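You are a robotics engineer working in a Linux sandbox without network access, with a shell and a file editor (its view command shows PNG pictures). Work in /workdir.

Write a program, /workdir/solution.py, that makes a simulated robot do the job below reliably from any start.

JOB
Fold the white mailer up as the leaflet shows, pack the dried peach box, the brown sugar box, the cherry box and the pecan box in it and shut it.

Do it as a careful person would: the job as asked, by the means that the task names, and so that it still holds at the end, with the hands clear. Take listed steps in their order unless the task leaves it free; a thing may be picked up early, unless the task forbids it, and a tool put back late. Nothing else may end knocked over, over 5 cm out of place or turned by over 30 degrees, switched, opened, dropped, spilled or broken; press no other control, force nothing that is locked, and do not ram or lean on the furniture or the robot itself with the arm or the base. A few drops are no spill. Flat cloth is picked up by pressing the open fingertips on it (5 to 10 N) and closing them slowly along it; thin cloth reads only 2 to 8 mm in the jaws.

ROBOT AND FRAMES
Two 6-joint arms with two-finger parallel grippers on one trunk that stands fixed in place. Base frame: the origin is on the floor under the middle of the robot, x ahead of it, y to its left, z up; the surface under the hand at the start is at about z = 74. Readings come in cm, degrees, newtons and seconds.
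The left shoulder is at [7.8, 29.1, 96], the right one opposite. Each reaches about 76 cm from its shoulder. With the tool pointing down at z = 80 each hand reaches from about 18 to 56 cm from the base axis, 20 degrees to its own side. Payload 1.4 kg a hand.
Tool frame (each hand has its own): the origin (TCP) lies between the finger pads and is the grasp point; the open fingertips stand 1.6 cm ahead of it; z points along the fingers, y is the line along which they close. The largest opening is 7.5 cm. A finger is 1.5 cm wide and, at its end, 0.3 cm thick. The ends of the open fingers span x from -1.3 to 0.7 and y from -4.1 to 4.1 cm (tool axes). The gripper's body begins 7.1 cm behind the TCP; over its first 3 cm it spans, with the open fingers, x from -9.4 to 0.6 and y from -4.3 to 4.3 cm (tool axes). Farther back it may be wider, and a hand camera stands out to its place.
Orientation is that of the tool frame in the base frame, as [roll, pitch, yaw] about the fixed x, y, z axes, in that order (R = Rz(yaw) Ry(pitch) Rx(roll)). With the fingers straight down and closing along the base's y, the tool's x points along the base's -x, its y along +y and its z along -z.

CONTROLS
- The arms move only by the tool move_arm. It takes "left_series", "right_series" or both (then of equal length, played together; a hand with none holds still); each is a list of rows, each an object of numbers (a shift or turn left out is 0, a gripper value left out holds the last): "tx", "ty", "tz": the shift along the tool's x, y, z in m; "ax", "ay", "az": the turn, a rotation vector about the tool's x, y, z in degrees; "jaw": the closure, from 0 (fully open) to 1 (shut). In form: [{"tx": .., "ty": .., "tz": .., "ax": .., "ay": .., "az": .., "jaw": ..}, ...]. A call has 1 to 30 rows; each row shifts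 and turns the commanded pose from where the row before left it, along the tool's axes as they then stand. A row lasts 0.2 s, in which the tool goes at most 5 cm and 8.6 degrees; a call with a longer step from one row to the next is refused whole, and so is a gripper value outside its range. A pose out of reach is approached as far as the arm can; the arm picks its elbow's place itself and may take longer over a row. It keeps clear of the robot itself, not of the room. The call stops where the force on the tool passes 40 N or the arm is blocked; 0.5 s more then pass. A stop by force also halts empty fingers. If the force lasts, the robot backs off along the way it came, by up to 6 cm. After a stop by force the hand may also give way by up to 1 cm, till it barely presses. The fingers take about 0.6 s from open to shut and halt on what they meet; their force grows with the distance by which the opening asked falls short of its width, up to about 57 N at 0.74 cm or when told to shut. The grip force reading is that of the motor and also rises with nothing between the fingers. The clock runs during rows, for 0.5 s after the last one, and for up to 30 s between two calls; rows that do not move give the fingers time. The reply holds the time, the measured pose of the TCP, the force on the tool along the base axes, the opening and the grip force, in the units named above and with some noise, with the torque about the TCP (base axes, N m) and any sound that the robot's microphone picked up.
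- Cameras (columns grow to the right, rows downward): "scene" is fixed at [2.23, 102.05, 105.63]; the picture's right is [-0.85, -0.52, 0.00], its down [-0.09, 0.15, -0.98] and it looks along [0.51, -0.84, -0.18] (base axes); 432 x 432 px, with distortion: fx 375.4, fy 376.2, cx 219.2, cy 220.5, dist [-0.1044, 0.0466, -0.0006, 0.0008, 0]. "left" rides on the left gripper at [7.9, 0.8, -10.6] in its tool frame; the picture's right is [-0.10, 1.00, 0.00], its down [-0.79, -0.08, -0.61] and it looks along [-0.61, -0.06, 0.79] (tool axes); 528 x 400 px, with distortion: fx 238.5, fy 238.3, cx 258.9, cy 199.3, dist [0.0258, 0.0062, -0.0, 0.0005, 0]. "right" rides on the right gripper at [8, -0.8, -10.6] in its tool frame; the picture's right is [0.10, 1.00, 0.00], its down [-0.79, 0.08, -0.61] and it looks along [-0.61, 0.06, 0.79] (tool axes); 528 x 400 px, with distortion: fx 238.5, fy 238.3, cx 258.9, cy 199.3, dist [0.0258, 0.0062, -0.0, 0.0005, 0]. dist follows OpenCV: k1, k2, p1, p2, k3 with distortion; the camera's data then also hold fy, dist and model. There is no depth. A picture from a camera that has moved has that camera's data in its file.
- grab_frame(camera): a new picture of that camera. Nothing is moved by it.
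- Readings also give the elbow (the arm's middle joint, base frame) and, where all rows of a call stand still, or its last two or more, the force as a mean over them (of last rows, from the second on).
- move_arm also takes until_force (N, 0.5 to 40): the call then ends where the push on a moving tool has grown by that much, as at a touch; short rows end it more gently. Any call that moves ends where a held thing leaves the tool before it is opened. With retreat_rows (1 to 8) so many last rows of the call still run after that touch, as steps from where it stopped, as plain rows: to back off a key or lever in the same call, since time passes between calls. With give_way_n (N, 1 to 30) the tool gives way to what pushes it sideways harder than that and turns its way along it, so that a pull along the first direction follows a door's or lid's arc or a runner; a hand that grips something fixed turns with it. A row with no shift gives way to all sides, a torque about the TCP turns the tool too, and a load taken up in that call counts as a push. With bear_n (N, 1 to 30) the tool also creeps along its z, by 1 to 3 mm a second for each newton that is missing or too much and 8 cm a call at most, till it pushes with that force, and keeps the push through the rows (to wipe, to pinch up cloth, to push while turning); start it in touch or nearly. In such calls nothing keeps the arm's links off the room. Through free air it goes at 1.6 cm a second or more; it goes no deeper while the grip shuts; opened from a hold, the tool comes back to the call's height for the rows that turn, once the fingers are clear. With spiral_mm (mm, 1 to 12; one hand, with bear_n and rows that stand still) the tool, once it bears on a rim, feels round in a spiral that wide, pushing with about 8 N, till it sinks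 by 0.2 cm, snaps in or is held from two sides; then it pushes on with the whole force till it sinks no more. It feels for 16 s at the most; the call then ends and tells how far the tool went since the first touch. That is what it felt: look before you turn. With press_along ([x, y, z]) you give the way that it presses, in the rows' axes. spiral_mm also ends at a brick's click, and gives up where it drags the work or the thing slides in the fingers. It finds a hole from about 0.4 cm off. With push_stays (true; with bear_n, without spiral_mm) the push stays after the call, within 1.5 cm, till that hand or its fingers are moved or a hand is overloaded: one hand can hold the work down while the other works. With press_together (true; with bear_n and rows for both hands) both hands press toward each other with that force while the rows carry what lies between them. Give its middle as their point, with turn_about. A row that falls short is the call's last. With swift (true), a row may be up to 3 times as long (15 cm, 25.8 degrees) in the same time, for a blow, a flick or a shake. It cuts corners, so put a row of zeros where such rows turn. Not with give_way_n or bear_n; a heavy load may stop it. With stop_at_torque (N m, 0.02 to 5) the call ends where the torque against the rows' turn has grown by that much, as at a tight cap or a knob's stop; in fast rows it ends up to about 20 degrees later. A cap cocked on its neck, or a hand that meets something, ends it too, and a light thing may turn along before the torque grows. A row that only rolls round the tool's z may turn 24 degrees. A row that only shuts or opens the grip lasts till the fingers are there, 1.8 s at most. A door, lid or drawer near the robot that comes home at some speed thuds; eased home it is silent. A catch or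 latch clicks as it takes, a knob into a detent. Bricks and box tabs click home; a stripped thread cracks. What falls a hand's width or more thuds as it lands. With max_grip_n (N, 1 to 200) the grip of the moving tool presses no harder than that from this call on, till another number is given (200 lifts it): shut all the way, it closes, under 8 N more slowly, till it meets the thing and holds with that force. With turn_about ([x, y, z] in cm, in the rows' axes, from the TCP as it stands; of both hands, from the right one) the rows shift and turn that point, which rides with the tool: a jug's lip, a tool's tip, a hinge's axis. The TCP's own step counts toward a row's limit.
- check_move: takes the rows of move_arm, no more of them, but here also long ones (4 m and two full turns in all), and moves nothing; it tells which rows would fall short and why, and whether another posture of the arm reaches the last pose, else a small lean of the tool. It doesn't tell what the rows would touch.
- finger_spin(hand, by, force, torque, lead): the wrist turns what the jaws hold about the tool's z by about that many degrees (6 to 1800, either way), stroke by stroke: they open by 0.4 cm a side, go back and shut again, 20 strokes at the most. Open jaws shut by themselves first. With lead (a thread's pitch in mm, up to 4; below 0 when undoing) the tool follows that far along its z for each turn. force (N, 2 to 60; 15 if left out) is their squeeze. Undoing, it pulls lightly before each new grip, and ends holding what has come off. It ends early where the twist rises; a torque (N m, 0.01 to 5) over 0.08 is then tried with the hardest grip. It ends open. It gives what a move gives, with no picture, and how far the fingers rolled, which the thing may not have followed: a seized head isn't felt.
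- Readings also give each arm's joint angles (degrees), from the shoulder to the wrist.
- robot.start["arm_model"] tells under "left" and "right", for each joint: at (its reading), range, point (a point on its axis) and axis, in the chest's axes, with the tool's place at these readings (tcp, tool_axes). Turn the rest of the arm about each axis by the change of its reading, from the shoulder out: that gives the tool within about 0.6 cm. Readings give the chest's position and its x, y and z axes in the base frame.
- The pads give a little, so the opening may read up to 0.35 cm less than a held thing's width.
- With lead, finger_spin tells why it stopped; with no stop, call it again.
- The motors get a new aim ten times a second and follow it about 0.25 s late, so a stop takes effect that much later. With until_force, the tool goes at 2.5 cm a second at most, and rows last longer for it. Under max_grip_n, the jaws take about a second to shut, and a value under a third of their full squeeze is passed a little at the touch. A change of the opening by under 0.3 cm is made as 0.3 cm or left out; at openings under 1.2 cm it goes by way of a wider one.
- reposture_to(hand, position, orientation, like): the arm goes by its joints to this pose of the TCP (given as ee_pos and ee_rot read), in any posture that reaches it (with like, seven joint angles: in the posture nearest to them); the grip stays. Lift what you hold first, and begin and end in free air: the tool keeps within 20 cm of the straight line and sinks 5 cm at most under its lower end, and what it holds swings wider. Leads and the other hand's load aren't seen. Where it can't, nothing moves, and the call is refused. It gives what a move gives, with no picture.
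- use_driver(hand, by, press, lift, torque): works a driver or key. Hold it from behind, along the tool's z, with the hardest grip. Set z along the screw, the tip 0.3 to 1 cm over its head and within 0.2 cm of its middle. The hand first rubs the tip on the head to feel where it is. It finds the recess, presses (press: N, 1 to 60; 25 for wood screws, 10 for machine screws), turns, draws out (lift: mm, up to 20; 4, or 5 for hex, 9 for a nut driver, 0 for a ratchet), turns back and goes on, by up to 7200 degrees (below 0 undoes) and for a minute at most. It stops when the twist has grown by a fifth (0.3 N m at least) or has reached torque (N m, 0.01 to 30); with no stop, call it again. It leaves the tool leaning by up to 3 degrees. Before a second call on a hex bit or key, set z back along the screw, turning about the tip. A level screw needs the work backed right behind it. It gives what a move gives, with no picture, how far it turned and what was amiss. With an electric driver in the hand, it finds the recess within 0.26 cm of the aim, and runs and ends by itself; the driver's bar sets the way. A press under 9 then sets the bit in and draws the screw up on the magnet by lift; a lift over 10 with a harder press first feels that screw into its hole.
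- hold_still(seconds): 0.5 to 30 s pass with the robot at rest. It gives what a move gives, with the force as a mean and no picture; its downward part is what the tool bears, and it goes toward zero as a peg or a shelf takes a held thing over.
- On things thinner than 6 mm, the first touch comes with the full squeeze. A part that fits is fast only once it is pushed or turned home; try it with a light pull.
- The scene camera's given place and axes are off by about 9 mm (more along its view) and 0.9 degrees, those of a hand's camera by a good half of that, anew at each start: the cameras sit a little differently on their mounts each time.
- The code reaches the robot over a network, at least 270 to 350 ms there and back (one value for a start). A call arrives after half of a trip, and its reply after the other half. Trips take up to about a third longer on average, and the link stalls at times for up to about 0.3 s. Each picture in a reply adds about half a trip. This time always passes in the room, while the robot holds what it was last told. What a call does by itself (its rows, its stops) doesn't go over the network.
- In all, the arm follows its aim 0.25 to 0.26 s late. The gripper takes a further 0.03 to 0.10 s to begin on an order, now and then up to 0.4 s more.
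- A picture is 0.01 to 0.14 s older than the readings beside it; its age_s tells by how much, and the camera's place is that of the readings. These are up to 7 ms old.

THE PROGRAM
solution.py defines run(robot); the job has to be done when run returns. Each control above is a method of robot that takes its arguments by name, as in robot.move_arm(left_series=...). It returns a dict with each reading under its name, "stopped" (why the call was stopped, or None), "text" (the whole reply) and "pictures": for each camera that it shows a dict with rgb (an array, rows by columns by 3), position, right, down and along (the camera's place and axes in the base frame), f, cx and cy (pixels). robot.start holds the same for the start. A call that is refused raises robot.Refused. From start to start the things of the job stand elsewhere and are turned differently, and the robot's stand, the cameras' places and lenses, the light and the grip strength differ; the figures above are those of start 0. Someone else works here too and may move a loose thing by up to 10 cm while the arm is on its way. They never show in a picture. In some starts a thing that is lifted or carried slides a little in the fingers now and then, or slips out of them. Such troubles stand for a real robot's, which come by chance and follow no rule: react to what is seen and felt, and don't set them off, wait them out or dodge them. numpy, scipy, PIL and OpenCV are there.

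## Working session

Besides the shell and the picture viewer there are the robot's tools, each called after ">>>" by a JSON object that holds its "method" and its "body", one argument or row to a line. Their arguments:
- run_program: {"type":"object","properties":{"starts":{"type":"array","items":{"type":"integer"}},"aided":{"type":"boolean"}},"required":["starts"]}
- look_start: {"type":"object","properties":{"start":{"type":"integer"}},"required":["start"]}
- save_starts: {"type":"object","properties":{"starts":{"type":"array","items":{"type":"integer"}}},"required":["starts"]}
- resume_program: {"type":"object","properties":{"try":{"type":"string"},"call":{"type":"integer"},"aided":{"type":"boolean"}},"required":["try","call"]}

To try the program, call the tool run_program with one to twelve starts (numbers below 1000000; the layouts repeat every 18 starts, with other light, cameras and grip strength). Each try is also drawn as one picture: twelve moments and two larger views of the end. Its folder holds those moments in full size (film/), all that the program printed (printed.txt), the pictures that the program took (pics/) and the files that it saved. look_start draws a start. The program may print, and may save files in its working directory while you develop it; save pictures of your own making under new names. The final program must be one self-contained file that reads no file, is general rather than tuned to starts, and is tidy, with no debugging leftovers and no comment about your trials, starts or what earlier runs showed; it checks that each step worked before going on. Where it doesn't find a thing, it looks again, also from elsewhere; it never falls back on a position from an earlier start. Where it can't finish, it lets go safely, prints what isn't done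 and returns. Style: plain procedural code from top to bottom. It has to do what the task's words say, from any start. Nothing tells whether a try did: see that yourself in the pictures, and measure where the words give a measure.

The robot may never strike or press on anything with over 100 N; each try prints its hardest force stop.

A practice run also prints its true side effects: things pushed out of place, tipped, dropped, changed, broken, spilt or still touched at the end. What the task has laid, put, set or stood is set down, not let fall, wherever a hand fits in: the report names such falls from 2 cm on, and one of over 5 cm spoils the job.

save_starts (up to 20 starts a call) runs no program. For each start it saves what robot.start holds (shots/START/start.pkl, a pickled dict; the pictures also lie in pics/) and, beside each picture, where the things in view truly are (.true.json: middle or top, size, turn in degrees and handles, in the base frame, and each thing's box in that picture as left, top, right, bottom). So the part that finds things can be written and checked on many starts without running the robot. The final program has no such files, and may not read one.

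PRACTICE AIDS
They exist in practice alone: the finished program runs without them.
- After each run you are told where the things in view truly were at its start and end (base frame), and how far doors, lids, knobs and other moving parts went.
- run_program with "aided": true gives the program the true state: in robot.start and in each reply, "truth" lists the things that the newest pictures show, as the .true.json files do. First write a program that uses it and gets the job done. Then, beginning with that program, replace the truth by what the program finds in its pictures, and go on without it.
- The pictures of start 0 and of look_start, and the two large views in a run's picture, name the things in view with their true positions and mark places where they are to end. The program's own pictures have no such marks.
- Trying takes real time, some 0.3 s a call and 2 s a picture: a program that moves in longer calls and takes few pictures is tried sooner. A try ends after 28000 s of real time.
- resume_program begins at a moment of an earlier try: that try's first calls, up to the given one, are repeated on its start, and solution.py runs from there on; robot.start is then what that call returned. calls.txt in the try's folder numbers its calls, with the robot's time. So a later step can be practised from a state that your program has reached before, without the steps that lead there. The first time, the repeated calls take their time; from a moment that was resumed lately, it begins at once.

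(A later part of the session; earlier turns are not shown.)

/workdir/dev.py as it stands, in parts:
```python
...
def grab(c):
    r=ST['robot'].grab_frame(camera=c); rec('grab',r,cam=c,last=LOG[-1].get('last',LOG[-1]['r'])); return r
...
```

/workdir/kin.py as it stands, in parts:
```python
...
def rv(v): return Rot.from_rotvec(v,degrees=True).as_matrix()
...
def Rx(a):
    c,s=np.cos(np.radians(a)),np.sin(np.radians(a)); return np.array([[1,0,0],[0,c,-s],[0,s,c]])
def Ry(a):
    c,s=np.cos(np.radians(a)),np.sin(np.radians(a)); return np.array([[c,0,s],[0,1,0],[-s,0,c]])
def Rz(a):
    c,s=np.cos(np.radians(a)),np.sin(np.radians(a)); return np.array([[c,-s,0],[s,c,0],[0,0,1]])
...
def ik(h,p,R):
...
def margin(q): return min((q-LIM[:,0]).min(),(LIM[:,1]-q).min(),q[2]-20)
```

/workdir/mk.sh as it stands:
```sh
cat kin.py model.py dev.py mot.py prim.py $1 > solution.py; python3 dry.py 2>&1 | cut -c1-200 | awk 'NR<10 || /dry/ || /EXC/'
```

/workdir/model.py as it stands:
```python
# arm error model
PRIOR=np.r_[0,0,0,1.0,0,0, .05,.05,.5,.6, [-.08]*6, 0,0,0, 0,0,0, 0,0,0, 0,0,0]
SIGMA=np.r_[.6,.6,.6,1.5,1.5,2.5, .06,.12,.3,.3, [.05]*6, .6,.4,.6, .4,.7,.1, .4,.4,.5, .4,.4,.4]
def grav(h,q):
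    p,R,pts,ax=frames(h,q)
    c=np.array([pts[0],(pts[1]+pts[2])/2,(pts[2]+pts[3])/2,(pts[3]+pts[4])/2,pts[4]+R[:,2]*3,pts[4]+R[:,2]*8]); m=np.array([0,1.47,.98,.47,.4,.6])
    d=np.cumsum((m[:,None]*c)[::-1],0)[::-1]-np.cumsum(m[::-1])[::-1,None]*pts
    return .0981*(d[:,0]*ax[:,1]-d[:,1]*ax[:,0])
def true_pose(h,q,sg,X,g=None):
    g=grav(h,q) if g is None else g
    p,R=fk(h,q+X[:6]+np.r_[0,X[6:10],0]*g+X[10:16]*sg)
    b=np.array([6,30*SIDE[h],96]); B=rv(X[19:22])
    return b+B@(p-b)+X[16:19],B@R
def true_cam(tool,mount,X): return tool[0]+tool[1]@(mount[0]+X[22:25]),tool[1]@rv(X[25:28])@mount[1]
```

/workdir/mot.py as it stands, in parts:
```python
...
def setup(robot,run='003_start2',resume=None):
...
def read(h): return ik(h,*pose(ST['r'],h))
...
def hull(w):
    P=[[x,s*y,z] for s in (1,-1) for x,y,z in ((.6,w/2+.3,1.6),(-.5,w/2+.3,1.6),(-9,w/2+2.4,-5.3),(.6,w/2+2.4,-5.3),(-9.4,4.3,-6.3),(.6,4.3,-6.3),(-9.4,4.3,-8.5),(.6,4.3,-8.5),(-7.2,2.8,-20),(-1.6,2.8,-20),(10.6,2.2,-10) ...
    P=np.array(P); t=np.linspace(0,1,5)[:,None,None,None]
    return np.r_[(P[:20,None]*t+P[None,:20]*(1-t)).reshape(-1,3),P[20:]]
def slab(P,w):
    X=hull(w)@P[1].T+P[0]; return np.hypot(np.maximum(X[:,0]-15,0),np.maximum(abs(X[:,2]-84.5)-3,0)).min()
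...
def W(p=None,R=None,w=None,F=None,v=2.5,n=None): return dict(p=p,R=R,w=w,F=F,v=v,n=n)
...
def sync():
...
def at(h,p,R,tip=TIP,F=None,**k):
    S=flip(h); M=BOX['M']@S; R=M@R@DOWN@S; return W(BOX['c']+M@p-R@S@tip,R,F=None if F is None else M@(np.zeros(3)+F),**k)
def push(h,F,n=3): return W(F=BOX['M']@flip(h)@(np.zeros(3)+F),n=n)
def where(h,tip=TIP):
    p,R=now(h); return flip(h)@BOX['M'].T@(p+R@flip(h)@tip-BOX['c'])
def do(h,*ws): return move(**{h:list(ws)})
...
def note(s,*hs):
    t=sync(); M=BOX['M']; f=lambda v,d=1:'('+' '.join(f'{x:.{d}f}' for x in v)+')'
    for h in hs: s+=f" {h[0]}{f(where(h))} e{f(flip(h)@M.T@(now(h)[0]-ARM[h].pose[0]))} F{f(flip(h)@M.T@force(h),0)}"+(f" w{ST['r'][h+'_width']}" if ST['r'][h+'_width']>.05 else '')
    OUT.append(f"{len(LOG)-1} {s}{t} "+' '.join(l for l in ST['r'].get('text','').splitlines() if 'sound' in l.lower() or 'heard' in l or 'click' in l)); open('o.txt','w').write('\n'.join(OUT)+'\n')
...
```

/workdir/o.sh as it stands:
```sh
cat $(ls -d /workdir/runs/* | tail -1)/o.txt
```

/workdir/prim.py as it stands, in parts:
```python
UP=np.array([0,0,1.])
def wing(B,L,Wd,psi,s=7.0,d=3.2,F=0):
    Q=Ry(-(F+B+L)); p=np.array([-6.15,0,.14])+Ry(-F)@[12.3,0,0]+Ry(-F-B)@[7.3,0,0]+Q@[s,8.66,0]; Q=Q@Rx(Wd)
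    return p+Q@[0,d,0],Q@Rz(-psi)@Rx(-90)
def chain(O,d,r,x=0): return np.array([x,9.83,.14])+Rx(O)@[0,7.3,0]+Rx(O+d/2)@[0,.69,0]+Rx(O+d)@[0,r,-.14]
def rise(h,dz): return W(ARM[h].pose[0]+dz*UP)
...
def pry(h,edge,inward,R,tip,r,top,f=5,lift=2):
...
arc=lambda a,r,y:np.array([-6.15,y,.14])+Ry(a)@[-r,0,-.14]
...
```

View /workdir/runs/038_start2/film.png

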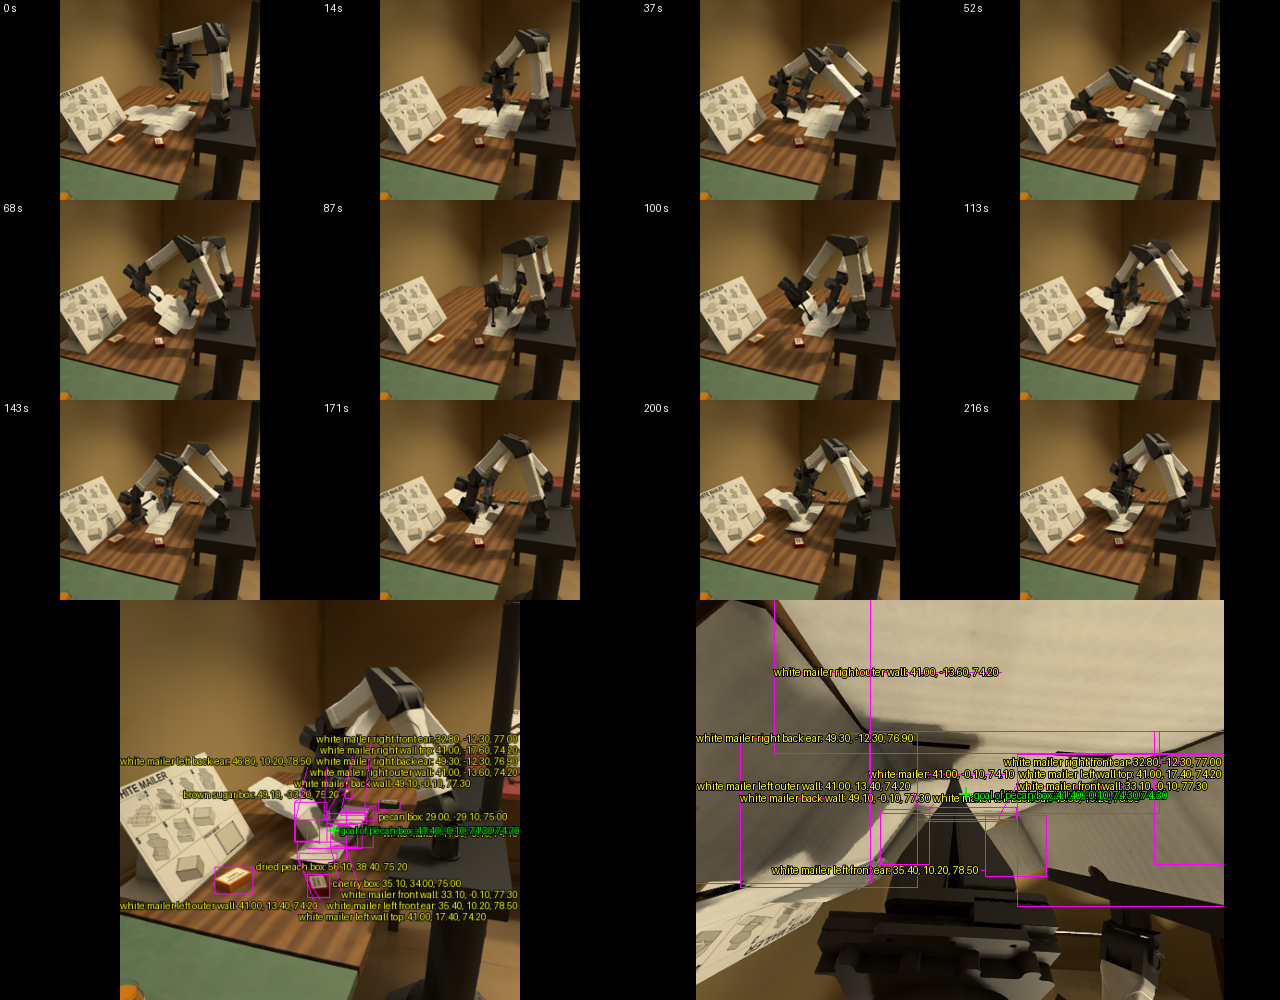

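```bash
cd /workdir; cat > e16.py <<'E'
def main(robot):
    setup(robot,resume=('038',62)); h='left'; grab(h); sync()
    R=Ry(-15); tip=(.5,-.25,1.6); u=np.array([0,-1.,0]); z=UP; edge=np.array([0,24.88,0]); ax=np.cross(z,u)
    do(h,at(h,[0,27,7],R)); grab(h)
    for f,r in ((4,13),(2.5,15),(6,9)):
        do(h,at(h,edge-.8*u+4*z,R,tip,w=0),at(h,edge-.8*u+z,R,tip,n=3),at(h,edge-.8*u,R,tip,n=3),push(h,-3*z,3),at(h,edge,R,tip,n=3,F=3*u-3.5*z),push(h,8*u-4*z),push(h,8*u-3*z)); note('touch',h)
        p=where(h,tip)*[1,1,0]
        do(h,at(h,p,R,tip,n=3,F=f*u-4.5*z)); note(f'load {f}',h); p0=where(h,tip)*[1,1,0]
        for aa in ([0],[1.5],[3],[4.5,6],[8,10],[12,14,16],[18,20,22],[25,28,31]):
            do(h,*[at(h,p0+r*u-rv(ax*a)@u*r,R,tip,F=rv(ax*a)@(f*u+(min(a/10,1)*3-2)*z),n=1) for a in aa]); note(f'a{aa[-1]}',h)
        p=where(h,tip); do(h,at(h,p,R,tip,F=0,n=3),at(h,edge-1.5*u+p[2]*z,R,tip)); note('free')
E
sh mk.sh e16.py
```

```text
dry ok 37
```

>>> {"method": "resume_program", "body": {
  "try": "038_start2",
  "call": 62,
  "aided": true
}}

```text
start 2: the program ran to its end; ended at 226 s after 36 calls; force stops 0; side effects: gift is still touched; picture: runs/041_start2/film.png
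truly, at the start (base frame, cm): white mailer middle [39.0, 1.5, 74.1], turned -98.0 degrees; dried peach box middle [56.1, 38.4, 75.2], turned -106.0 degrees; white mailer inside top [39.4, 1.5, 74.3], turned -98.0 degrees; brown sugar box middle [49.1, -33.2, 75.2], turned 78.0 degrees; cherry box middle [35.1, 34.0, 75.0], turned 117.0 degrees; pecan box middle [29.1, -28.4, 75.0], turned 1.0 degrees; white mailer left front ear middle [31.1, 15.0, 74.1], turned to -0.0 degrees (shut 90.0, open 0.0); white mailer right front ear middle [27.8, -9.3, 74.1], turned to -0.0 degrees (shut 90.0, open 0.0); white mailer left outer wall middle [40.9, 14.9, 74.1], turned to 0.0 degrees (shut 90.0, open 0.0); white mailer left wall top middle [41.4, 18.8, 74.1], turned to 0.0 degrees (shut 90.0, open 0.0); white mailer front wall middle [29.4, 2.8, 74.1], turned to 0.0 degrees (shut 90.0, open 0.0); white mailer left inner wall middle [41.9, 22.7, 74.1], turned to 0.0 degrees (shut 90.0, open 0.0); white mailer right outer wall middle [37.2, -11.9, 74.1], turned to -0.0 degrees (shut 90.0, open 0.0); white mailer right wall top middle [36.7, -15.8, 74.1], turned to 0.0 degrees (shut 90.0, open 0.0); white mailer right inner wall middle [36.2, -19.7, 74.1], turned to 0.0 degrees (shut 90.0, open 0.0); white mailer left back ear middle [50.3, 12.4, 74.1], turned to 0.0 degrees (shut 90.0, open 0.0)
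truly, at the end (base frame, cm): white mailer middle [41.0, -0.2, 74.1], turned -90.0 degrees; dried peach box middle [56.1, 38.4, 75.2], turned -106.0 degrees; white mailer inside top [41.4, -0.2, 74.3], turned -90.0 degrees; brown sugar box middle [49.1, -33.2, 75.2], turned 78.0 degrees; cherry box middle [35.1, 34.0, 75.0], turned 117.0 degrees; pecan box middle [29.0, -29.1, 75.0], turned -3.0 degrees; white mailer left inner wall middle [41.0, 21.2, 74.8], turned to 0.4 degrees (shut 90.0, open 0.0); white mailer back wall middle [49.1, -0.2, 77.3], turned to 58.3 degrees (shut 90.0, open 0.0); white mailer right outer wall middle [41.0, -13.7, 74.2], turned to 0.0 degrees (shut 90.0, open 0.0); white mailer right back ear middle [49.3, -12.4, 76.9], turned to -7.6 degrees (shut 90.0, open 0.0); white mailer left wall top middle [41.0, 17.3, 74.5], turned to 0.1 degrees (shut 90.0, open 0.0); white mailer front wall middle [33.0, -0.2, 77.3], turned to 59.9 degrees (shut 90.0, open 0.0); white mailer right wall top middle [41.0, -17.6, 74.2], turned to -0.1 degrees (shut 90.0, open 0.0); white mailer right front ear middle [32.8, -12.4, 77.0], turned to -6.7 degrees (shut 90.0, open 0.0); white mailer left outer wall middle [41.0, 13.3, 74.3], turned to 2.9 degrees (shut 90.0, open 0.0); white mailer lid middle [56.4, -0.2, 82.9], turned to -33.0 degrees (shut 90.0, open 0.0)
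truly, parts that move: white mailer left front ear turns from 90 (shut) to 0 (open) degrees: -0 at the start, -0 to 74.4 on the way, 74.4 at the end; white mailer right front ear turns from 90 (shut) to 0 (open) degrees: -0 at the start, -6.7 to -0 on the way, -6.7 at the end; white mailer left outer wall turns from 90 (shut) to 0 (open) degrees: 0 at the start, 0 to 18.8 on the way, 2.9 at the end; white mailer left wall top turns from 90 (shut) to 0 (open) degrees: 0 at the start, -0.8 to 13.3 on the way, 0.1 at the end; white mailer front wall turns from 90 (shut) to 0 (open) degrees: 0 at the start, 0 to 59.9 on the way, 59.9 at the end; white mailer left inner wall turns from 90 (shut) to 0 (open) degrees: 0 at the start, -0.4 to 13.1 on the way, 0.4 at the end; white mailer right outer wall turns from 90 (shut) to 0 (open) degrees: -0 at the start, -0 to -0 on the way, 0 at the end; white mailer right wall top turns from 90 (shut) to 0 (open) degrees: 0 at the start, -0.1 to 0 on the way, -0.1 at the end
```

```bash
cd /workdir; sh o.sh
```

```text
4 touch l(0.0 25.2 0.1) e(-0.4 0.0 0.0) F(1 -8 -5) 
5 load 4 l(0.0 24.9 0.1) e(0.0 -0.2 -0.0) F(-0 -4 -4) 
6 a0 l(0.1 25.0 0.1) e(0.0 0.1 0.0) F(-0 -4 -2) 
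7 a1.5 l(0.1 25.0 0.2) e(0.1 0.1 -0.3) F(-1 -4 1) 
8 a3 l(0.1 25.0 0.4) e(0.1 0.2 -0.4) F(-1 -4 2) 
9 a6 l(0.1 25.0 1.2) e(0.0 0.1 -0.3) F(-1 -4 2) lO=2 lt=3 lI=2 
10 a10 l(0.1 24.8 2.2) e(0.0 0.1 -0.2) F(-1 -4 2) lO=4 lt=4 lI=4 
11 a16 l(0.1 24.5 3.6) e(0.0 0.1 -0.2) F(-1 -4 2) lO=6 lt=7 lI=7 
12 a22 l(0.1 24.0 5.0) e(0.0 0.1 -0.0) F(-1 -4 1) lO=9 lt=11 lI=10 
13 a31 l(0.1 22.1 6.7) e(0.1 -0.9 -0.1) F(-1 -2 1) lO=0 lt=-0 lI=0 
14 free 
15 touch l(0.1 25.2 0.1) e(-0.3 0.1 0.0) F(1 -8 -4) 
16 load 2.5 l(0.1 24.9 0.1) e(-0.0 -0.3 -0.0) F(0 -2 -5) 
17 a0 l(0.1 25.0 0.1) e(0.0 0.1 0.0) F(0 -3 -2) 
18 a1.5 l(0.2 25.0 0.1) e(0.1 0.2 -0.4) F(-1 -3 1) 
19 a3 l(0.2 25.0 0.6) e(0.1 0.1 -0.3) F(-1 -3 1) lO=1 lt=1 
20 a6 l(0.2 24.9 1.5) e(0.1 0.1 -0.2) F(-1 -3 2) lO=3 lt=2 lI=2 
21 a10 l(0.2 24.7 2.7) e(0.0 0.1 -0.0) F(-0 -3 1) lO=6 lt=4 lI=4 
22 a16 l(0.2 24.3 4.2) e(0.0 0.0 -0.0) F(-1 -3 2) lO=9 lt=7 lI=7 
23 a22 l(0.2 23.8 5.6) e(0.0 -0.0 -0.1) F(-0 -3 1) lO=13 lt=10 lI=9 
24 a31 l(0.2 22.7 7.6) e(0.0 -0.1 -0.2) F(-1 -2 1) lO=19 lt=12 lI=12 
25 free lO=3 lt=-1 lI=-0 
26 touch l(0.2 25.2 0.1) e(-0.3 0.1 -0.0) F(0 -8 -3) 
27 load 6 l(0.2 25.1 0.1) e(0.0 -0.2 -0.0) F(-0 -6 -4) M[41.0, -0.2, 74.1] 0 t0 
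28 a0 l(0.2 25.2 0.1) e(-0.0 0.1 0.0) F(-0 -6 -1) 
29 a1.5 l(0.2 25.2 0.2) e(0.0 0.1 -0.2) F(-1 -6 0) 
30 a3 l(0.2 25.2 0.3) e(0.0 0.1 -0.3) F(-1 -6 1) lO=3 
31 a6 l(0.2 25.2 0.9) e(-0.0 0.1 -0.2) F(-0 -6 0) lO=5 lt=0 
32 a10 l(0.2 25.1 1.7) e(0.0 0.1 -0.0) F(-0 -6 0) lO=5 lt=2 lI=2 
33 a16 l(0.2 24.9 2.6) e(-0.0 0.2 -0.1) F(-0 -6 -0) lO=6 lt=5 lI=5 
34 a22 l(0.2 24.6 3.4) e(-0.0 0.1 -0.1) F(-1 -6 0) lt=8 lI=8 
35 a31 l(0.2 24.1 4.6) e(0.0 0.2 -0.2) F(-1 -6 0) lt=13 lI=13 
36 free lO=3 lt=0 lI=0 
```

```bash
cd /workdir; cat > e16.py <<'E'
def main(robot):
    setup(robot,resume=('038',62)); h='left'; grab(h); sync()
    R=Ry(-15); tip=(.5,-.25,1.6); u=np.array([0,-1.,0]); z=UP; edge=np.array([0,24.88,0]); ax=np.cross(z,u); f,r=2.8,15
    do(h,at(h,[0,27,7],R)); grab(h)
    do(h,at(h,edge-.8*u+4*z,R,tip,w=0),at(h,edge-.8*u+z,R,tip,n=3),at(h,edge-.8*u,R,tip,n=3),push(h,-3*z,3),at(h,edge,R,tip,n=3,F=3*u-3.5*z),push(h,8*u-4*z),push(h,8*u-3*z)); note('touch',h)
    p=where(h,tip)*[1,1,0]
    do(h,at(h,p,R,tip,n=3,F=f*u-4.5*z)); note(f'load {f}',h); p0=where(h,tip)*[1,1,0]
    for aa in np.split(np.arange(0,31,1.3),4):
        do(h,*[at(h,p0+r*u-rv(ax*a)@u*r,Rx(-40*np.clip((a-6)/22,0,1))@R,tip,F=rv(ax*a)@(f*u+(min(a/10,1)*3-2)*z),n=1) for a in aa]); note(f'a{aa[-1]:.0f}',h)
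    P=lambda o,d,t,r,f:at(h,chain(o,d,r),Rx(-t)@R,tip,F=Rx(o+d)@[0,0,f],n=1)
    K=[(20,22,7,40,1),(32,16,4.5,40,1),(60,14,4.5,35,1),(88,16,4.5,25,1.2),(92,50,4.5,10,2.2),(92,90,4.5,0,2.5)]
    for a,b in zip(K,K[1:]):
        do(h,*[P(*k) for k in np.linspace(a,b,7)[1:]]); note(f'{b}',h)
    grab('scene'); grab('right'); grab(h)
    do(h,*[at(h,chain(92,90,4.5),R,(.5,-w/2-.25,1.6),w=w,F=-2.5*z,n=1) for w in (1,2,3,4,5,6,6.5)]); note('open',h)
    for d,w in ((110,6),(130,5),(145,4),(160,2.8),(170,2),(180,0)):
        do(h,at(h,chain(90,d,4.5),R,(.5,-max(w,1)/2,1.6),w=w,F=[0,0,-2.5*np.sin(np.radians(d))],n=3)); note(f'd{d}',h)
    grab('scene'); grab('right')
    do(h,W(w=3,n=3),rise(h,8)); grab(h); do(h,W(n=1)); note('free')
E
sh mk.sh e16.py
```

```text
REACH 10 left [ 41.07  46.87 106.06] [-28.39  32.4   42.11  93.89  77.1  -27.5 ]
REACH 10 left [ 41.07  46.27 106.82] [-27.66  32.74  39.71  95.67  77.68 -26.87]
REACH 10 left [ 41.07  45.65 107.57] [-26.47  33.16  37.    97.59  78.21 -25.71]
REACH 10 left [ 41.07  45.02 108.3 ] [-25.46  33.81  33.86  99.71  78.77 -24.77]
REACH 10 left [ 41.07  44.37 109.03] [-24.4   34.81  30.07 102.15  79.34 -23.8 ]
REACH 10 left [ 41.07  43.7  109.73] [-23.31  36.46  25.   105.23  79.93 -22.79]
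REACH 11 left [ 41.07  40.5  111.55] [-18.7   39.85  -2.83 113.47  81.1  -17.1 ]
REACH 11 left [ 41.07  37.23 113.08] [-13.76  37.95  -7.1  114.67  82.23 -12.24]
REACH 11 left [ 41.07  33.89 114.33] [ -8.52  36.52 -11.35 115.46  83.49  -7.11]
dry ok 30
```

>>> {"method": "resume_program", "body": {
  "try": "038_start2",
  "call": 62,
  "aided": true
}}

```text
start 2: the program ran to its end; ended at 217 s after 29 calls; force stops 0; side effects: gift is still touched; picture: runs/042_start2/film.png
truly, at the start (base frame, cm): white mailer middle [39.0, 1.5, 74.1], turned -98.0 degrees; dried peach box middle [56.1, 38.4, 75.2], turned -106.0 degrees; white mailer inside top [39.4, 1.5, 74.3], turned -98.0 degrees; brown sugar box middle [49.1, -33.2, 75.2], turned 78.0 degrees; cherry box middle [35.1, 34.0, 75.0], turned 117.0 degrees; pecan box middle [29.1, -28.4, 75.0], turned 1.0 degrees; white mailer left front ear middle [31.1, 15.0, 74.1], turned to -0.0 degrees (shut 90.0, open 0.0); white mailer right front ear middle [27.8, -9.3, 74.1], turned to -0.0 degrees (shut 90.0, open 0.0); white mailer left outer wall middle [40.9, 14.9, 74.1], turned to 0.0 degrees (shut 90.0, open 0.0); white mailer left wall top middle [41.4, 18.8, 74.1], turned to 0.0 degrees (shut 90.0, open 0.0); white mailer front wall middle [29.4, 2.8, 74.1], turned to 0.0 degrees (shut 90.0, open 0.0); white mailer left inner wall middle [41.9, 22.7, 74.1], turned to 0.0 degrees (shut 90.0, open 0.0); white mailer right outer wall middle [37.2, -11.9, 74.1], turned to -0.0 degrees (shut 90.0, open 0.0); white mailer right wall top middle [36.7, -15.8, 74.1], turned to 0.0 degrees (shut 90.0, open 0.0); white mailer right inner wall middle [36.2, -19.7, 74.1], turned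 to 0.0 degrees (shut 90.0, open 0.0); white mailer left back ear middle [50.3, 12.4, 74.1], turned to 0.0 degrees (shut 90.0, open 0.0)
truly, at the end (base frame, cm): white mailer middle [41.0, -0.1, 74.1], turned -90.0 degrees; dried peach box middle [56.1, 38.4, 75.2], turned -106.0 degrees; white mailer inside top [41.4, -0.1, 74.3], turned -90.0 degrees; brown sugar box middle [49.1, -33.2, 75.2], turned 78.0 degrees; cherry box middle [35.1, 34.0, 75.0], turned 117.0 degrees; pecan box middle [29.0, -29.1, 75.0], turned -3.0 degrees; white mailer back wall middle [49.1, -0.1, 77.3], turned to 58.3 degrees (shut 90.0, open 0.0); white mailer right outer wall middle [41.0, -13.6, 74.2], turned to 0.0 degrees (shut 90.0, open 0.0); white mailer right back ear middle [49.3, -12.3, 76.9], turned to -7.6 degrees (shut 90.0, open 0.0); white mailer left front ear middle [35.4, 10.1, 78.5], turned to 74.4 degrees (shut 90.0, open 0.0); white mailer left back ear middle [46.7, 10.1, 78.5], turned to 74.3 degrees (shut 90.0, open 0.0); white mailer front wall middle [33.1, -0.1, 77.3], turned to 59.9 degrees (shut 90.0, open 0.0); white mailer right wall top middle [41.0, -17.6, 74.2], turned to -0.1 degrees (shut 90.0, open 0.0); white mailer right front ear middle [32.8, -12.3, 77.0], turned to -6.7 degrees (shut 90.0, open 0.0); white mailer left outer wall middle [41.0, 13.4, 74.2], turned to 0.3 degrees (shut 90.0, open 0.0); white mailer left wall top middle [41.0, 17.4, 74.2], turned to -0.2 degrees (shut 90.0, open 0.0)
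truly, parts that move: white mailer left front ear turns from 90 (shut) to 0 (open) degrees: -0 at the start, -0 to 74.4 on the way, 74.4 at the end; white mailer right front ear turns from 90 (shut) to 0 (open) degrees: -0 at the start, -6.7 to -0 on the way, -6.7 at the end; white mailer left outer wall turns from 90 (shut) to 0 (open) degrees: 0 at the start, 0 to 7.7 on the way, 0.3 at the end; white mailer left wall top turns from 90 (shut) to 0 (open) degrees: 0 at the start, -0.2 to 6.2 on the way, -0.2 at the end; white mailer front wall turns from 90 (shut) to 0 (open) degrees: 0 at the start, 0 to 59.9 on the way, 59.9 at the end; white mailer left inner wall turns from 90 (shut) to 0 (open) degrees: 0 at the start, -0.2 to 5.8 on the way, -0.2 at the end; white mailer right outer wall turns from 90 (shut) to 0 (open) degrees: -0 at the start, -0 to -0 on the way, 0 at the end; white mailer right wall top turns from 90 (shut) to 0 (open) degrees: 0 at the start, -0.1 to 0 on the way, -0.1 at the end
REACH 10 left [ 41.07  46.87 106.06] [-28.39  32.4   42.11  93.89  77.1  -27.5 ]
REACH 10 left [ 41.07  46.27 106.82] [-27.66  32.74  39.71  95.67  77.68 -26.87]
REACH 10 left [ 41.07  45.65 107.57] [-26.47  33.16  37.    97.59  78.21 -25.71]
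REACH 10 left [ 41.07  45.02 108.3 ] [-25.46  33.81  33.86  99.71  78.77 -24.77]
REACH 10 left [ 41.07  44.37 109.03] [-24.4   34.81  30.07 102.15  79.34 -23.8 ]
REACH 10 left [ 41.07  43.7  109.73] [-23.31  36.46  25.   105.23  79.93 -22.79]
REACH 11 left [ 41.07  40.5  111.55] [-18.7   39.85  -2.83 113.47  81.1  -17.1 ]
REACH 11 left [ 41.07  37.23 113.08] [-13.76  37.95  -7.1  114.67  82.23 -12.24]
REACH 11 left [ 41.07  33.89 114.33] [ -8.52  36.52 -11.35 115.46  83.49  -7.11]
REACH 11 left [ 41.07  30.53 115.28] [ -3.08  35.57 -15.52 115.87  84.86  -1.82]
REACH 11 left [ 41.07  27.16 115.96] [  2.43  35.11 -19.55 115.92  86.29   3.52]
REACH 11 left [ 41.07  23.81 116.35] [  7.87  35.1  -23.37 115.65  87.73   8.77]
REACH 12 left [ 41.07  19.95 115.74] [ 13.96  36.09 -22.65 114.51  89.36  14.64]
REACH 12 left [ 41.07  16.3  114.77] [ 19.44  37.59 -21.48 113.03  90.84  19.91]
REACH 12 left [ 41.07  12.89 113.48] [ 24.24  39.5  -19.81 111.24  92.13  24.54]
REACH 12 left [ 41.07   9.75 111.91] [ 28.36  41.72 -17.63 109.21  93.22  28.52]
REACH 12 left [ 41.07   6.91 110.09] [ 31.84  44.17 -14.91 106.97  94.14  31.88]
REACH 12 left [ 41.07   4.38 108.06] [ 34.73  46.78 -11.65 104.57  94.89  34.68]
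REACH 13 left [ 41.07   2.48 104.92] [ 36.78  50.17  -1.92 101.36  95.41  36.67]
```

```bash
cd /workdir; sh o.sh
```

```text
4 touch l(-0.0 25.2 0.1) e(-0.5 0.1 0.0) F(1 -8 -5) 
5 load 2.8 l(0.0 24.9 0.1) e(0.0 -0.2 -0.0) F(-0 -2 -4) 
6 a6 l(0.0 24.8 1.7) e(0.0 -0.0 -0.1) F(-1 -3 2) lO=3 lt=3 lI=2 
7 a14 l(-0.0 24.5 3.6) e(-0.0 0.0 -0.2) F(-1 -2 4) lO=8 lt=6 lI=6 
8 a22 l(-0.4 22.8 5.8) e(-0.4 -1.0 0.1) F(-0 0 2) lO=0 lt=-0 lI=-0 
9 a30 l(-0.7 22.0 7.2) e(-0.6 -0.9 -0.2) F(-1 2 3) 
10 (32, 16, 4.5, 40, 1) l(7.1 46.3 35.6) e(6.3 2.5 1.3) F(-1 -1 4) 
11 (60, 14, 4.5, 35, 1) l(9.4 22.2 49.1) e(8.0 -1.5 7.7) F(5 -1 -5) 
12 (88, 16, 4.5, 25, 1.2) l(5.2 0.4 38.1) e(4.3 -3.6 5.3) F(-2 2 3) 
13 (92, 50, 4.5, 10, 2.2) l(-0.9 1.3 13.2) e(-1.3 -0.4 -1.2) F(1 0 3) 
14 (92, 90, 4.5, 0, 2.5) l(-0.6 10.0 6.9) e(-1.0 0.6 -1.3) F(0 0 2) 
18 open l(-0.3 8.3 6.9) e(-0.7 0.2 -1.1) F(0 0 1) w6.5 
19 d110 l(-0.5 8.4 5.6) e(-1.0 0.4 -0.9) F(0 0 1) w6.0 
20 d130 l(-0.5 8.4 4.3) e(-0.9 0.2 -0.7) F(0 0 1) w5.0 
21 d145 l(-0.2 8.7 3.6) e(-0.6 0.2 -0.6) F(0 0 0) w4.0 
22 d160 l(-0.3 9.1 2.8) e(-0.8 0.2 -0.7) F(0 0 2) w2.8 
23 d170 l(-0.1 9.3 2.6) e(-0.6 0.1 -0.6) F(-0 0 2) w2.0 
24 d180 l(-0.0 9.5 2.7) e(-0.5 -0.0 -0.4) F(0 1 2) 
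29 free 
```

```bash
cd /workdir; cat > e16.py <<'E'
def main(robot):
    setup(robot,resume=('038',62)); h='left'; grab(h); sync()
    R=Ry(-15); tip=(.5,-.25,1.6); z=UP
    do(h,at(h,[0,27,7],R)); grab(h)
    pry(h,(0,24.88),(0,-1),R,tip,8.7,52,5.5,1.5)
    Q=Rx(-40)@R
    do(h,at(h,[0,26.5,2],Q,tip),at(h,[0,26,.3],Q,tip,n=4),at(h,[0,23.8,.3],Q,tip,n=4)); note('under',h)
    P=lambda o,d,r,t,f:at(h,chain(o,d,r),Rx(-t)@R,tip,F=Rx(o+d)@[0,0,f],n=1)
    K=[(0,0,6,40,0),(32,18,5,40,1),(60,22,4.5,35,1),(88,24,4.5,25,1.2),(92,55,4.5,10,2.2),(92,90,4.5,0,2.5)]
    for a,b in zip(K,K[1:]):
        do(h,*[P(*k) for k in np.linspace(a,b,7)[1:]]); note(f'{b}',h)
    grab('scene'); grab('right'); grab(h)
    do(h,*[at(h,chain(92,90,4.5),R,(.5,-w/2-.25,1.6),w=w,F=-2.5*z,n=1) for w in (1,2,3,4,5,6,6.5)]); note('open',h)
    for d,w in ((110,6),(130,5),(145,4),(160,2.8),(170,2),(180,0)):
        do(h,at(h,chain(90,d,4.5),R,(.5,-max(w,1)/2,1.6),w=w,F=[0,0,-2.5*np.sin(np.radians(d))],n=3)); note(f'd{d}',h)
    grab('scene'); grab('right')
    do(h,W(w=3,n=3),rise(h,8)); grab(h); do(h,W(n=1)); note('free')
E
sh mk.sh e16.py
```

```text
dry ok 31
```

>>> {"method": "resume_program", "body": {
  "try": "038_start2",
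  "call": 62,
  "aided": true
}}

```text
start 2: the program ran to its end; ended at 220 s after 29 calls; force stops 0; side effects: gift is still touched; gift left inner is still touched; picture: runs/043_start2/film.png
truly, at the start (base frame, cm): white mailer middle [39.0, 1.5, 74.1], turned -98.0 degrees; dried peach box middle [56.1, 38.4, 75.2], turned -106.0 degrees; white mailer inside top [39.4, 1.5, 74.3], turned -98.0 degrees; brown sugar box middle [49.1, -33.2, 75.2], turned 78.0 degrees; cherry box middle [35.1, 34.0, 75.0], turned 117.0 degrees; pecan box middle [29.1, -28.4, 75.0], turned 1.0 degrees; white mailer left front ear middle [31.1, 15.0, 74.1], turned to -0.0 degrees (shut 90.0, open 0.0); white mailer right front ear middle [27.8, -9.3, 74.1], turned to -0.0 degrees (shut 90.0, open 0.0); white mailer left outer wall middle [40.9, 14.9, 74.1], turned to 0.0 degrees (shut 90.0, open 0.0); white mailer left wall top middle [41.4, 18.8, 74.1], turned to 0.0 degrees (shut 90.0, open 0.0); white mailer front wall middle [29.4, 2.8, 74.1], turned to 0.0 degrees (shut 90.0, open 0.0); white mailer left inner wall middle [41.9, 22.7, 74.1], turned to 0.0 degrees (shut 90.0, open 0.0); white mailer right outer wall middle [37.2, -11.9, 74.1], turned to -0.0 degrees (shut 90.0, open 0.0); white mailer right wall top middle [36.7, -15.8, 74.1], turned to 0.0 degrees (shut 90.0, open 0.0); white mailer right inner wall middle [36.2, -19.7, 74.1], turned to 0.0 degrees (shut 90.0, open 0.0); white mailer left back ear middle [50.3, 12.4, 74.1], turned to 0.0 degrees (shut 90.0, open 0.0)
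truly, at the end (base frame, cm): white mailer middle [41.0, -0.1, 74.1], turned -90.0 degrees; dried peach box middle [56.1, 38.4, 75.2], turned -106.0 degrees; white mailer inside top [41.4, -0.1, 74.3], turned -90.0 degrees; brown sugar box middle [49.1, -33.2, 75.2], turned 78.0 degrees; cherry box middle [35.1, 34.0, 75.0], turned 117.0 degrees; pecan box middle [29.0, -29.1, 75.0], turned -3.0 degrees; white mailer left inner wall middle [41.0, 13.1, 81.7], turned to 63.8 degrees (shut 90.0, open 0.0); white mailer left wall top middle [41.0, 15.6, 79.0], turned to 35.5 degrees (shut 90.0, open 0.0); white mailer back wall middle [48.8, -0.1, 77.4], turned to 63.9 degrees (shut 90.0, open 0.0); white mailer left front ear middle [35.6, 10.3, 78.5], turned to 71.1 degrees (shut 90.0, open 0.0); white mailer left back ear middle [46.4, 10.4, 78.4], turned to 69.1 degrees (shut 90.0, open 0.0); white mailer left outer wall middle [41.0, 12.6, 76.4], turned to 37.9 degrees (shut 90.0, open 0.0); white mailer right outer wall middle [41.0, -13.6, 74.2], turned to 0.0 degrees (shut 90.0, open 0.0); white mailer right back ear middle [49.0, -12.3, 77.1], turned to -7.6 degrees (shut 90.0, open 0.0); white mailer front wall middle [33.2, -0.1, 77.4], turned to 63.2 degrees (shut 90.0, open 0.0); white mailer right front ear middle [33.0, -12.3, 77.1], turned to -6.7 degrees (shut 90.0, open 0.0)
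truly, parts that move: white mailer left front ear turns from 90 (shut) to 0 (open) degrees: -0 at the start, -0 to 89.5 on the way, 71.1 at the end; white mailer right front ear turns from 90 (shut) to 0 (open) degrees: -0 at the start, -6.7 to -0 on the way, -6.7 at the end; white mailer left outer wall turns from 90 (shut) to 0 (open) degrees: 0 at the start, 0 to 87.5 on the way, 37.9 at the end; white mailer left wall top turns from 90 (shut) to 0 (open) degrees: 0 at the start, -0.1 to 43.1 on the way, 35.5 at the end; white mailer front wall turns from 90 (shut) to 0 (open) degrees: 0 at the start, 0 to 63.2 on the way, 63.2 at the end; white mailer left inner wall turns from 90 (shut) to 0 (open) degrees: 0 at the start, 0 to 74.8 on the way, 63.8 at the end; white mailer right outer wall turns from 90 (shut) to 0 (open) degrees: -0 at the start, -0 to -0 on the way, 0 at the end; white mailer right wall top turns from 90 (shut) to 0 (open) degrees: 0 at the start, -0.1 to 0 on the way, -0.1 at the end
```

```bash
cd /workdir; sh o.sh
```

```text
5 touch4 l(-0.1 26.3 0.1) e(-0.5 1.1 -0.0) F(1 -8 -5) 
6 touch4 l(0.0 25.2 0.1) e(-0.4 0.1 -0.0) F(1 -8 -5) 
8 load l(0.0 25.1 0.1) e(-0.0 -0.1 -0.0) F(-0 -5 -4) 
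9 pry l(0.1 21.4 6.8) e(0.0 -0.4 -0.2) F(-1 -4 -0) lt=36 lI=25 
10 free lt=13 lI=7 
11 under l(0.5 24.5 0.2) e(-0.0 0.4 -0.0) F(0 -1 -0) 
12 (32, 18, 5, 40, 1) l(0.5 20.3 8.0) e(0.0 0.2 -0.1) F(-0 -2 -0) lO=16 lt=31 lI=18 
13 (60, 22, 4.5, 35, 1) l(0.5 15.0 11.6) e(-0.0 0.2 0.0) F(-0 -2 -2) lO=40 lt=37 lI=22 
14 (88, 24, 4.5, 25, 1.2) l(0.4 8.4 12.4) e(-0.1 -0.3 -0.0) F(-0 -0 -1) lfe=82 lbe=81 lO=76 lt=33 lI=19 
15 (92, 55, 4.5, 10, 2.2) l(0.4 5.1 10.8) e(-0.1 -0.6 0.1) F(-0 0 -2) lfe=90 lbe=90 lO=88 lt=41 lI=24 
16 (92, 90, 4.5, 0, 2.5) l(0.4 4.6 8.1) e(-0.0 -0.2 0.0) F(-1 1 -1) lfe=87 lbe=87 lO=86 lt=38 lI=59 
20 open l(0.5 6.3 8.6) e(-0.0 -1.7 0.6) F(1 2 -3) w6.47 F=60 B=60 lfe=75 lbe=75 lO=65 lt=40 lI=62 
21 d110 l(0.5 6.8 8.5) e(-0.0 -1.1 2.0) F(2 0 -10) w5.95 lO=64 lI=63 
22 d130 l(0.4 7.1 8.4) e(-0.1 -1.0 3.3) F(4 -1 -15) w4.95 lO=64 lt=34 lI=69 
23 d145 l(0.3 7.6 8.3) e(-0.2 -0.9 4.2) F(6 -2 -20) w4.05 F=61 B=61 lfe=76 lbe=76 lO=65 lt=30 lI=75 
24 d160 l(0.3 7.6 8.4) e(-0.2 -1.3 4.9) F(7 -2 -22) w3.27 lO=64 lt=32 lI=73 
25 d170 l(0.3 7.5 8.6) e(-0.2 -1.6 5.3) F(7 -2 -23) w2.75 F=62 B=62 lfe=74 lbe=74 lO=63 lt=40 lI=64 
26 d180 l(0.3 7.8 8.7) e(-0.2 -1.7 5.6) F(8 -2 -24) w2.02 F=63 B=63 lfe=72 lbe=72 lO=59 lt=43 lI=62 
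EXC 29 Stop('None ["left hand out of reach, approached as far as the arm can: row 1 (row 1: the arm can\'t take that pose from this posture; short by 0.0 cm and 4.0 degrees)"]') main:331>do:201>move:178
```

```bash
cd /workdir; cat > e17.py <<'E'
def main(robot):
    setup(robot,resume=('038',48)); h='left'; grab(h); sync()
    Y=4; tip=(.3,.25,1.6); P=lambda a,f,r=5.6:at(h,arc(a,r,Y),Ry(min(0,max(a-110,-18)))@Rx(-40)@Rz(-90),tip,F=Ry(a)@[0,0,f],n=1)
    do(h,dict(P(25,0,8.5),n=None),P(20,0,7),P(30,1,6.3),*[P(a,3) for a in range(40,136,8)],P(140,5),W(n=2)); note('over',h)
    for a,f in ((150,7),(160,9),(170,12),(178,15)):
        do(h,dict(P(a,f),n=3),W(n=1)); note(f'over{a}',h)
    do(h,P(165,3),*[P(a,0) for a in range(155,60,-8)]); note('free'); grab(h); grab('scene')
    for lo in (55,25):
        do(h,dict(P(70,0,9),n=3),dict(P(110,0,9),n=4),dict(P(110,0),n=4),*[P(a+5,-1) for a in range(100,lo-1,-5)]); note(f'out{lo}',h)
        do(h,*[P(a,0) for a in range(lo+5,111,8)],dict(P(110,0,9),n=3),dict(P(70,0,9),n=4),dict(P(25,0,9),n=4),dict(P(25,0),n=4)); note('free')
        do(h,*[P(a,0) for a in range(30,101,7)]); note('in');do(h,*[P(a,0) for a in range(100,39,-6)]); note('free')
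E
sh mk.sh e17.py
```

```text
EXC 0 KeyError('arm') main:316>setup:117
dry ok 1
```

```bash
cd /workdir; sed -i "s/'038',48/'038',47/" e17.py; sh mk.sh e17.py
```

```text
dry ok 18
```

>>> {"method": "resume_program", "body": {
  "try": "038_start2",
  "call": 47,
  "aided": true
}}

```text
start 2: the program ran to its end; ended at 176 s after 17 calls; force stops 0; side effects: gift is still touched; picture: runs/044_start2/film.png
truly, at the start (base frame, cm): white mailer middle [39.0, 1.5, 74.1], turned -98.0 degrees; dried peach box middle [56.1, 38.4, 75.2], turned -106.0 degrees; white mailer inside top [39.4, 1.5, 74.3], turned -98.0 degrees; brown sugar box middle [49.1, -33.2, 75.2], turned 78.0 degrees; cherry box middle [35.1, 34.0, 75.0], turned 117.0 degrees; pecan box middle [29.1, -28.4, 75.0], turned 1.0 degrees; white mailer left front ear middle [31.1, 15.0, 74.1], turned to -0.0 degrees (shut 90.0, open 0.0); white mailer right front ear middle [27.8, -9.3, 74.1], turned to -0.0 degrees (shut 90.0, open 0.0); white mailer left outer wall middle [40.9, 14.9, 74.1], turned to 0.0 degrees (shut 90.0, open 0.0); white mailer left wall top middle [41.4, 18.8, 74.1], turned to 0.0 degrees (shut 90.0, open 0.0); white mailer front wall middle [29.4, 2.8, 74.1], turned to 0.0 degrees (shut 90.0, open 0.0); white mailer left inner wall middle [41.9, 22.7, 74.1], turned to 0.0 degrees (shut 90.0, open 0.0); white mailer right outer wall middle [37.2, -11.9, 74.1], turned to -0.0 degrees (shut 90.0, open 0.0); white mailer right wall top middle [36.7, -15.8, 74.1], turned to 0.0 degrees (shut 90.0, open 0.0); white mailer right inner wall middle [36.2, -19.7, 74.1], turned to 0.0 degrees (shut 90.0, open 0.0); white mailer left back ear middle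 [50.3, 12.4, 74.1], turned to 0.0 degrees (shut 90.0, open 0.0)
truly, at the end (base frame, cm): white mailer middle [40.8, -0.1, 74.1], turned -89.0 degrees; dried peach box middle [56.1, 38.4, 75.2], turned -106.0 degrees; white mailer inside top [41.2, -0.1, 74.3], turned -89.0 degrees; brown sugar box middle [49.1, -33.2, 75.2], turned 78.0 degrees; cherry box middle [35.1, 34.0, 75.0], turned 117.0 degrees; pecan box middle [29.0, -29.1, 75.0], turned -3.0 degrees; white mailer left front ear middle [33.0, 11.5, 77.7], turned to -39.1 degrees (shut 90.0, open 0.0); white mailer back wall middle [48.7, 0.0, 77.4], turned to 62.2 degrees (shut 90.0, open 0.0); white mailer front wall middle [34.8, -0.2, 77.8], turned to 92.5 degrees (shut 90.0, open 0.0); white mailer right outer wall middle [41.0, -13.6, 74.2], turned to 0.3 degrees (shut 90.0, open 0.0); white mailer right back ear middle [49.1, -12.3, 77.1], turned to -8.4 degrees (shut 90.0, open 0.0); white mailer right front ear middle [33.2, -11.8, 77.7], turned to -40.5 degrees (shut 90.0, open 0.0); white mailer left outer wall middle [40.7, 13.4, 74.2], turned to 0.3 degrees (shut 90.0, open 0.0); white mailer lid middle [55.6, 0.0, 83.5], turned to -32.9 degrees (shut 90.0, open 0.0); white mailer right lid wing middle [55.7, -11.4, 83.5], turned to 0.1 degrees (shut 90.0, open 0.0); white mailer right inner wall middle [41.0, -21.5, 74.2], turned to 0.1 degrees (shut 90.0, open 0.0)
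truly, parts that move: white mailer left front ear turns from 90 (shut) to 0 (open) degrees: -0 at the start, -78.8 to -0 on the way, -39.1 at the end; white mailer right front ear turns from 90 (shut) to 0 (open) degrees: -0 at the start, -78.8 to 4.5 on the way, -40.5 at the end; white mailer left outer wall turns from 90 (shut) to 0 (open) degrees: 0 at the start, 0 to 2 on the way, 0.3 at the end; white mailer left wall top turns from 90 (shut) to 0 (open) degrees: 0 at the start, -0.1 to 0 on the way, -0.1 at the end; white mailer front wall turns from 90 (shut) to 0 (open) degrees: 0 at the start, 0 to 161.6 on the way, 92.5 at the end; white mailer left inner wall turns from 90 (shut) to 0 (open) degrees: 0 at the start, 0 to 0.1 on the way, 0.1 at the end; white mailer right outer wall turns from 90 (shut) to 0 (open) degrees: -0 at the start, -0 to 1.9 on the way, 0.3 at the end; white mailer right wall top turns from 90 (shut) to 0 (open) degrees: 0 at the start, -0.1 to 0.5 on the way, -0.1 at the end
```

```bash
cd /workdir; sh o.sh
```

```text
2 over l(-2.2 3.2 4.3) e(-0.0 -0.6 0.3) F(3 2 -2) F=138 lfe=-7 rfe=-7 
3 over150 l(-1.9 3.1 3.9) e(-0.3 -0.6 0.7) F(4 2 -4) F=144 lfe=-19 rfe=-19 
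4 over160 l(-1.6 3.1 3.6) e(-0.4 -0.7 1.1) F(4 1 -9) F=149 lfe=-33 rfe=-33 
5 over170 l(-1.4 3.1 2.4) e(-0.5 -0.7 0.9) F(3 1 -12) F=161 lfe=-76 rfe=-76 
6 over178 l(-1.5 3.1 1.9) e(-0.7 -0.6 1.2) F(2 0 -16) F=162 lfe=-79 rfe=-79 
7 free F=92 lfe=-41 rfe=-41 
10 out55 l(-6.6 4.1 6.6) e(2.6 0.4 1.5) F(-1 -6 -9) F=74 B=62 M[41.0, -0.1, 74.4] 0 t2 
11 free F=82 lfe=-40 
12 in F=102 
13 free F=92 
14 out25 l(-5.6 4.0 6.6) e(5.3 0.3 3.5) F(-3 -8 -11) F=82 lfe=-39 M[40.9, -0.1, 74.1] 0 t0 
15 free M[40.8, -0.1, 74.1] 1 t0 
16 in F=102 
17 free F=92 
```

```bash
cd /workdir; cat > t3.py <<'E'
exec(''.join(open(f).read() for f in ('kin.py','model.py','dev.py','mot.py','prim.py')))
h='left'
def chk(x,w=0):
    q=ik(h,x['p'],x['R']); z=(hull(w)@x['R'].T+x['p'])[:,2].min()-74
    return f"{q.round(0)} m{margin(q):.0f} z{z:.1f} s{slab((x['p'],x['R']),w):.0f}"
for psi in (5,15,25):
    print('psi',psi)
    BOX.update(c=np.array([30,0,74.]),M=np.eye(3)); p,R=wing(0,0,40,psi)
    print(' pre',chk(at(h,p+[0,5,3],R),5)); print(' grip',chk(at(h,p,R)))
    BOX.update(c=np.array([36,-1,74.])); print(' F76',chk(at(h,*wing(3,0,40,psi,F=76)))); print(' t26',chk(at(h,*wing(3,0,40,psi,F=26))))
    BOX.update(c=np.array([31,-1,74.]))
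    for k in ((60,5,30),(88,-6,20),(120,-39,20),(163,-88,20),(163,-80,20),(163,-80,40),(163,-80,5),(163,-65,20)): print(' ',k,chk(at(h,*wing(*k,psi))))
E
python3 t3.py
```

```text
psi 5
 pre [ 0. 71. 47. 69. 40. -5.] m19 z3.0 s26
 grip [ 6. 73. 52. 56. 40.  3.] m32 z1.9 s26
 F76 [ 20. -34. 155. -17.  59.   1.] m20 z18.3 s8
 t26 [ 8. 41. 83. 28. 44.  5.] m42 z13.8 s25
  (60, 5, 30) [  8.  18. 141. -41.  37.  -1.] m34 z6.7 s15
  (88, -6, 20) [  6.  18. 155. -65.  26.  -8.] m20 z5.4 s14
  (120, -39, 20) [  7.  17. 163. -72.  27.  -8.] m12 z4.5 s10
  (163, -88, 20) [  7.  31. 167. -85.  27.  -6.] m3 z0.7 s7
  (163, -80, 20) [   8.   40.  170. -105.   28.   -7.] m-17 z0.1 s6
  (163, -80, 40) [  27.   58.  181. -138.   67.    1.] m-50 z0.8 s1
  (163, -80, 5) [  3.  30. 157. -62.  10. -28.] m8 z-0.4 s11
  (163, -65, 20) [  10.   68.  173. -146.   30.  -11.] m-58 z-1.3 s3
psi 15
 pre [  1.  89. -20.  98.  42. -15.] m-40 z3.0 s28
 grip [  7.  92. -17.  89.  40.  -8.] m-37 z1.9 s28
 F76 [ 21. -30. 144.   2.  61.  -4.] m31 z20.8 s10
 t26 [ 8. 52. 60. 53. 44. -5.] m35 z13.9 s27
  (60, 5, 30) [  9.  16. 131. -13.  39. -12.] m37 z9.1 s15
  (88, -6, 20) [  8.   7. 147. -29.  31. -24.] m28 z7.7 s14
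  (120, -39, 20) [  9.   3. 156. -34.  32. -22.] m19 z6.8 s10
  (163, -88, 20) [ 10.  12. 161. -44.  32. -20.] m14 z3.0 s7
  (163, -80, 20) [ 11.  14. 168. -60.  34. -21.] m7 z2.5 s7
  (163, -80, 40) [ 28.  15. 180. -83.  68.  -3.] m-5 z3.2 s3
  (163, -80, 5) [  6.  17. 151. -18.  18. -51.] m16 z2.0 s11
  (163, -65, 20) [  14.   36.  178. -104.   38.  -24.] m-16 z0.9 s3
psi 25
 pre [  3.  91. -55. 109.  44. -24.] m-75 z2.9 s31
 grip [  8.  94. -56. 102.  42. -17.] m-76 z1.0 s31
 F76 [ 23. -24. 132.  18.  63.  -8.] m43 z23.4 s12
 t26 [  9.  75.  -5.  89.  46. -14.] m-25 z13.9 s29
  (60, 5, 30) [ 11.  18. 119.  10.  44. -21.] m42 z11.6 s16
  (88, -6, 20) [ 11.   5. 139.  -5.  38. -33.] m36 z10.3 s14
  (120, -39, 20) [ 13.  -1. 147.  -8.  39. -31.] m28 z9.4 s10
  (163, -88, 20) [ 13.   6. 153. -16.  38. -29.] m22 z5.6 s7
  (163, -80, 20) [ 15.   2. 161. -29.  41. -29.] m14 z5.1 s6
  (163, -80, 40) [ 30.  -7. 172. -44.  70.  -6.] m3 z5.8 s1
  (163, -80, 5) [ 10.  11. 145.  -0.  28. -56.] m26 z4.5 s11
  (163, -65, 20) [ 20.   5. 175. -60.  47. -30.] m-0 z3.4 s5
```

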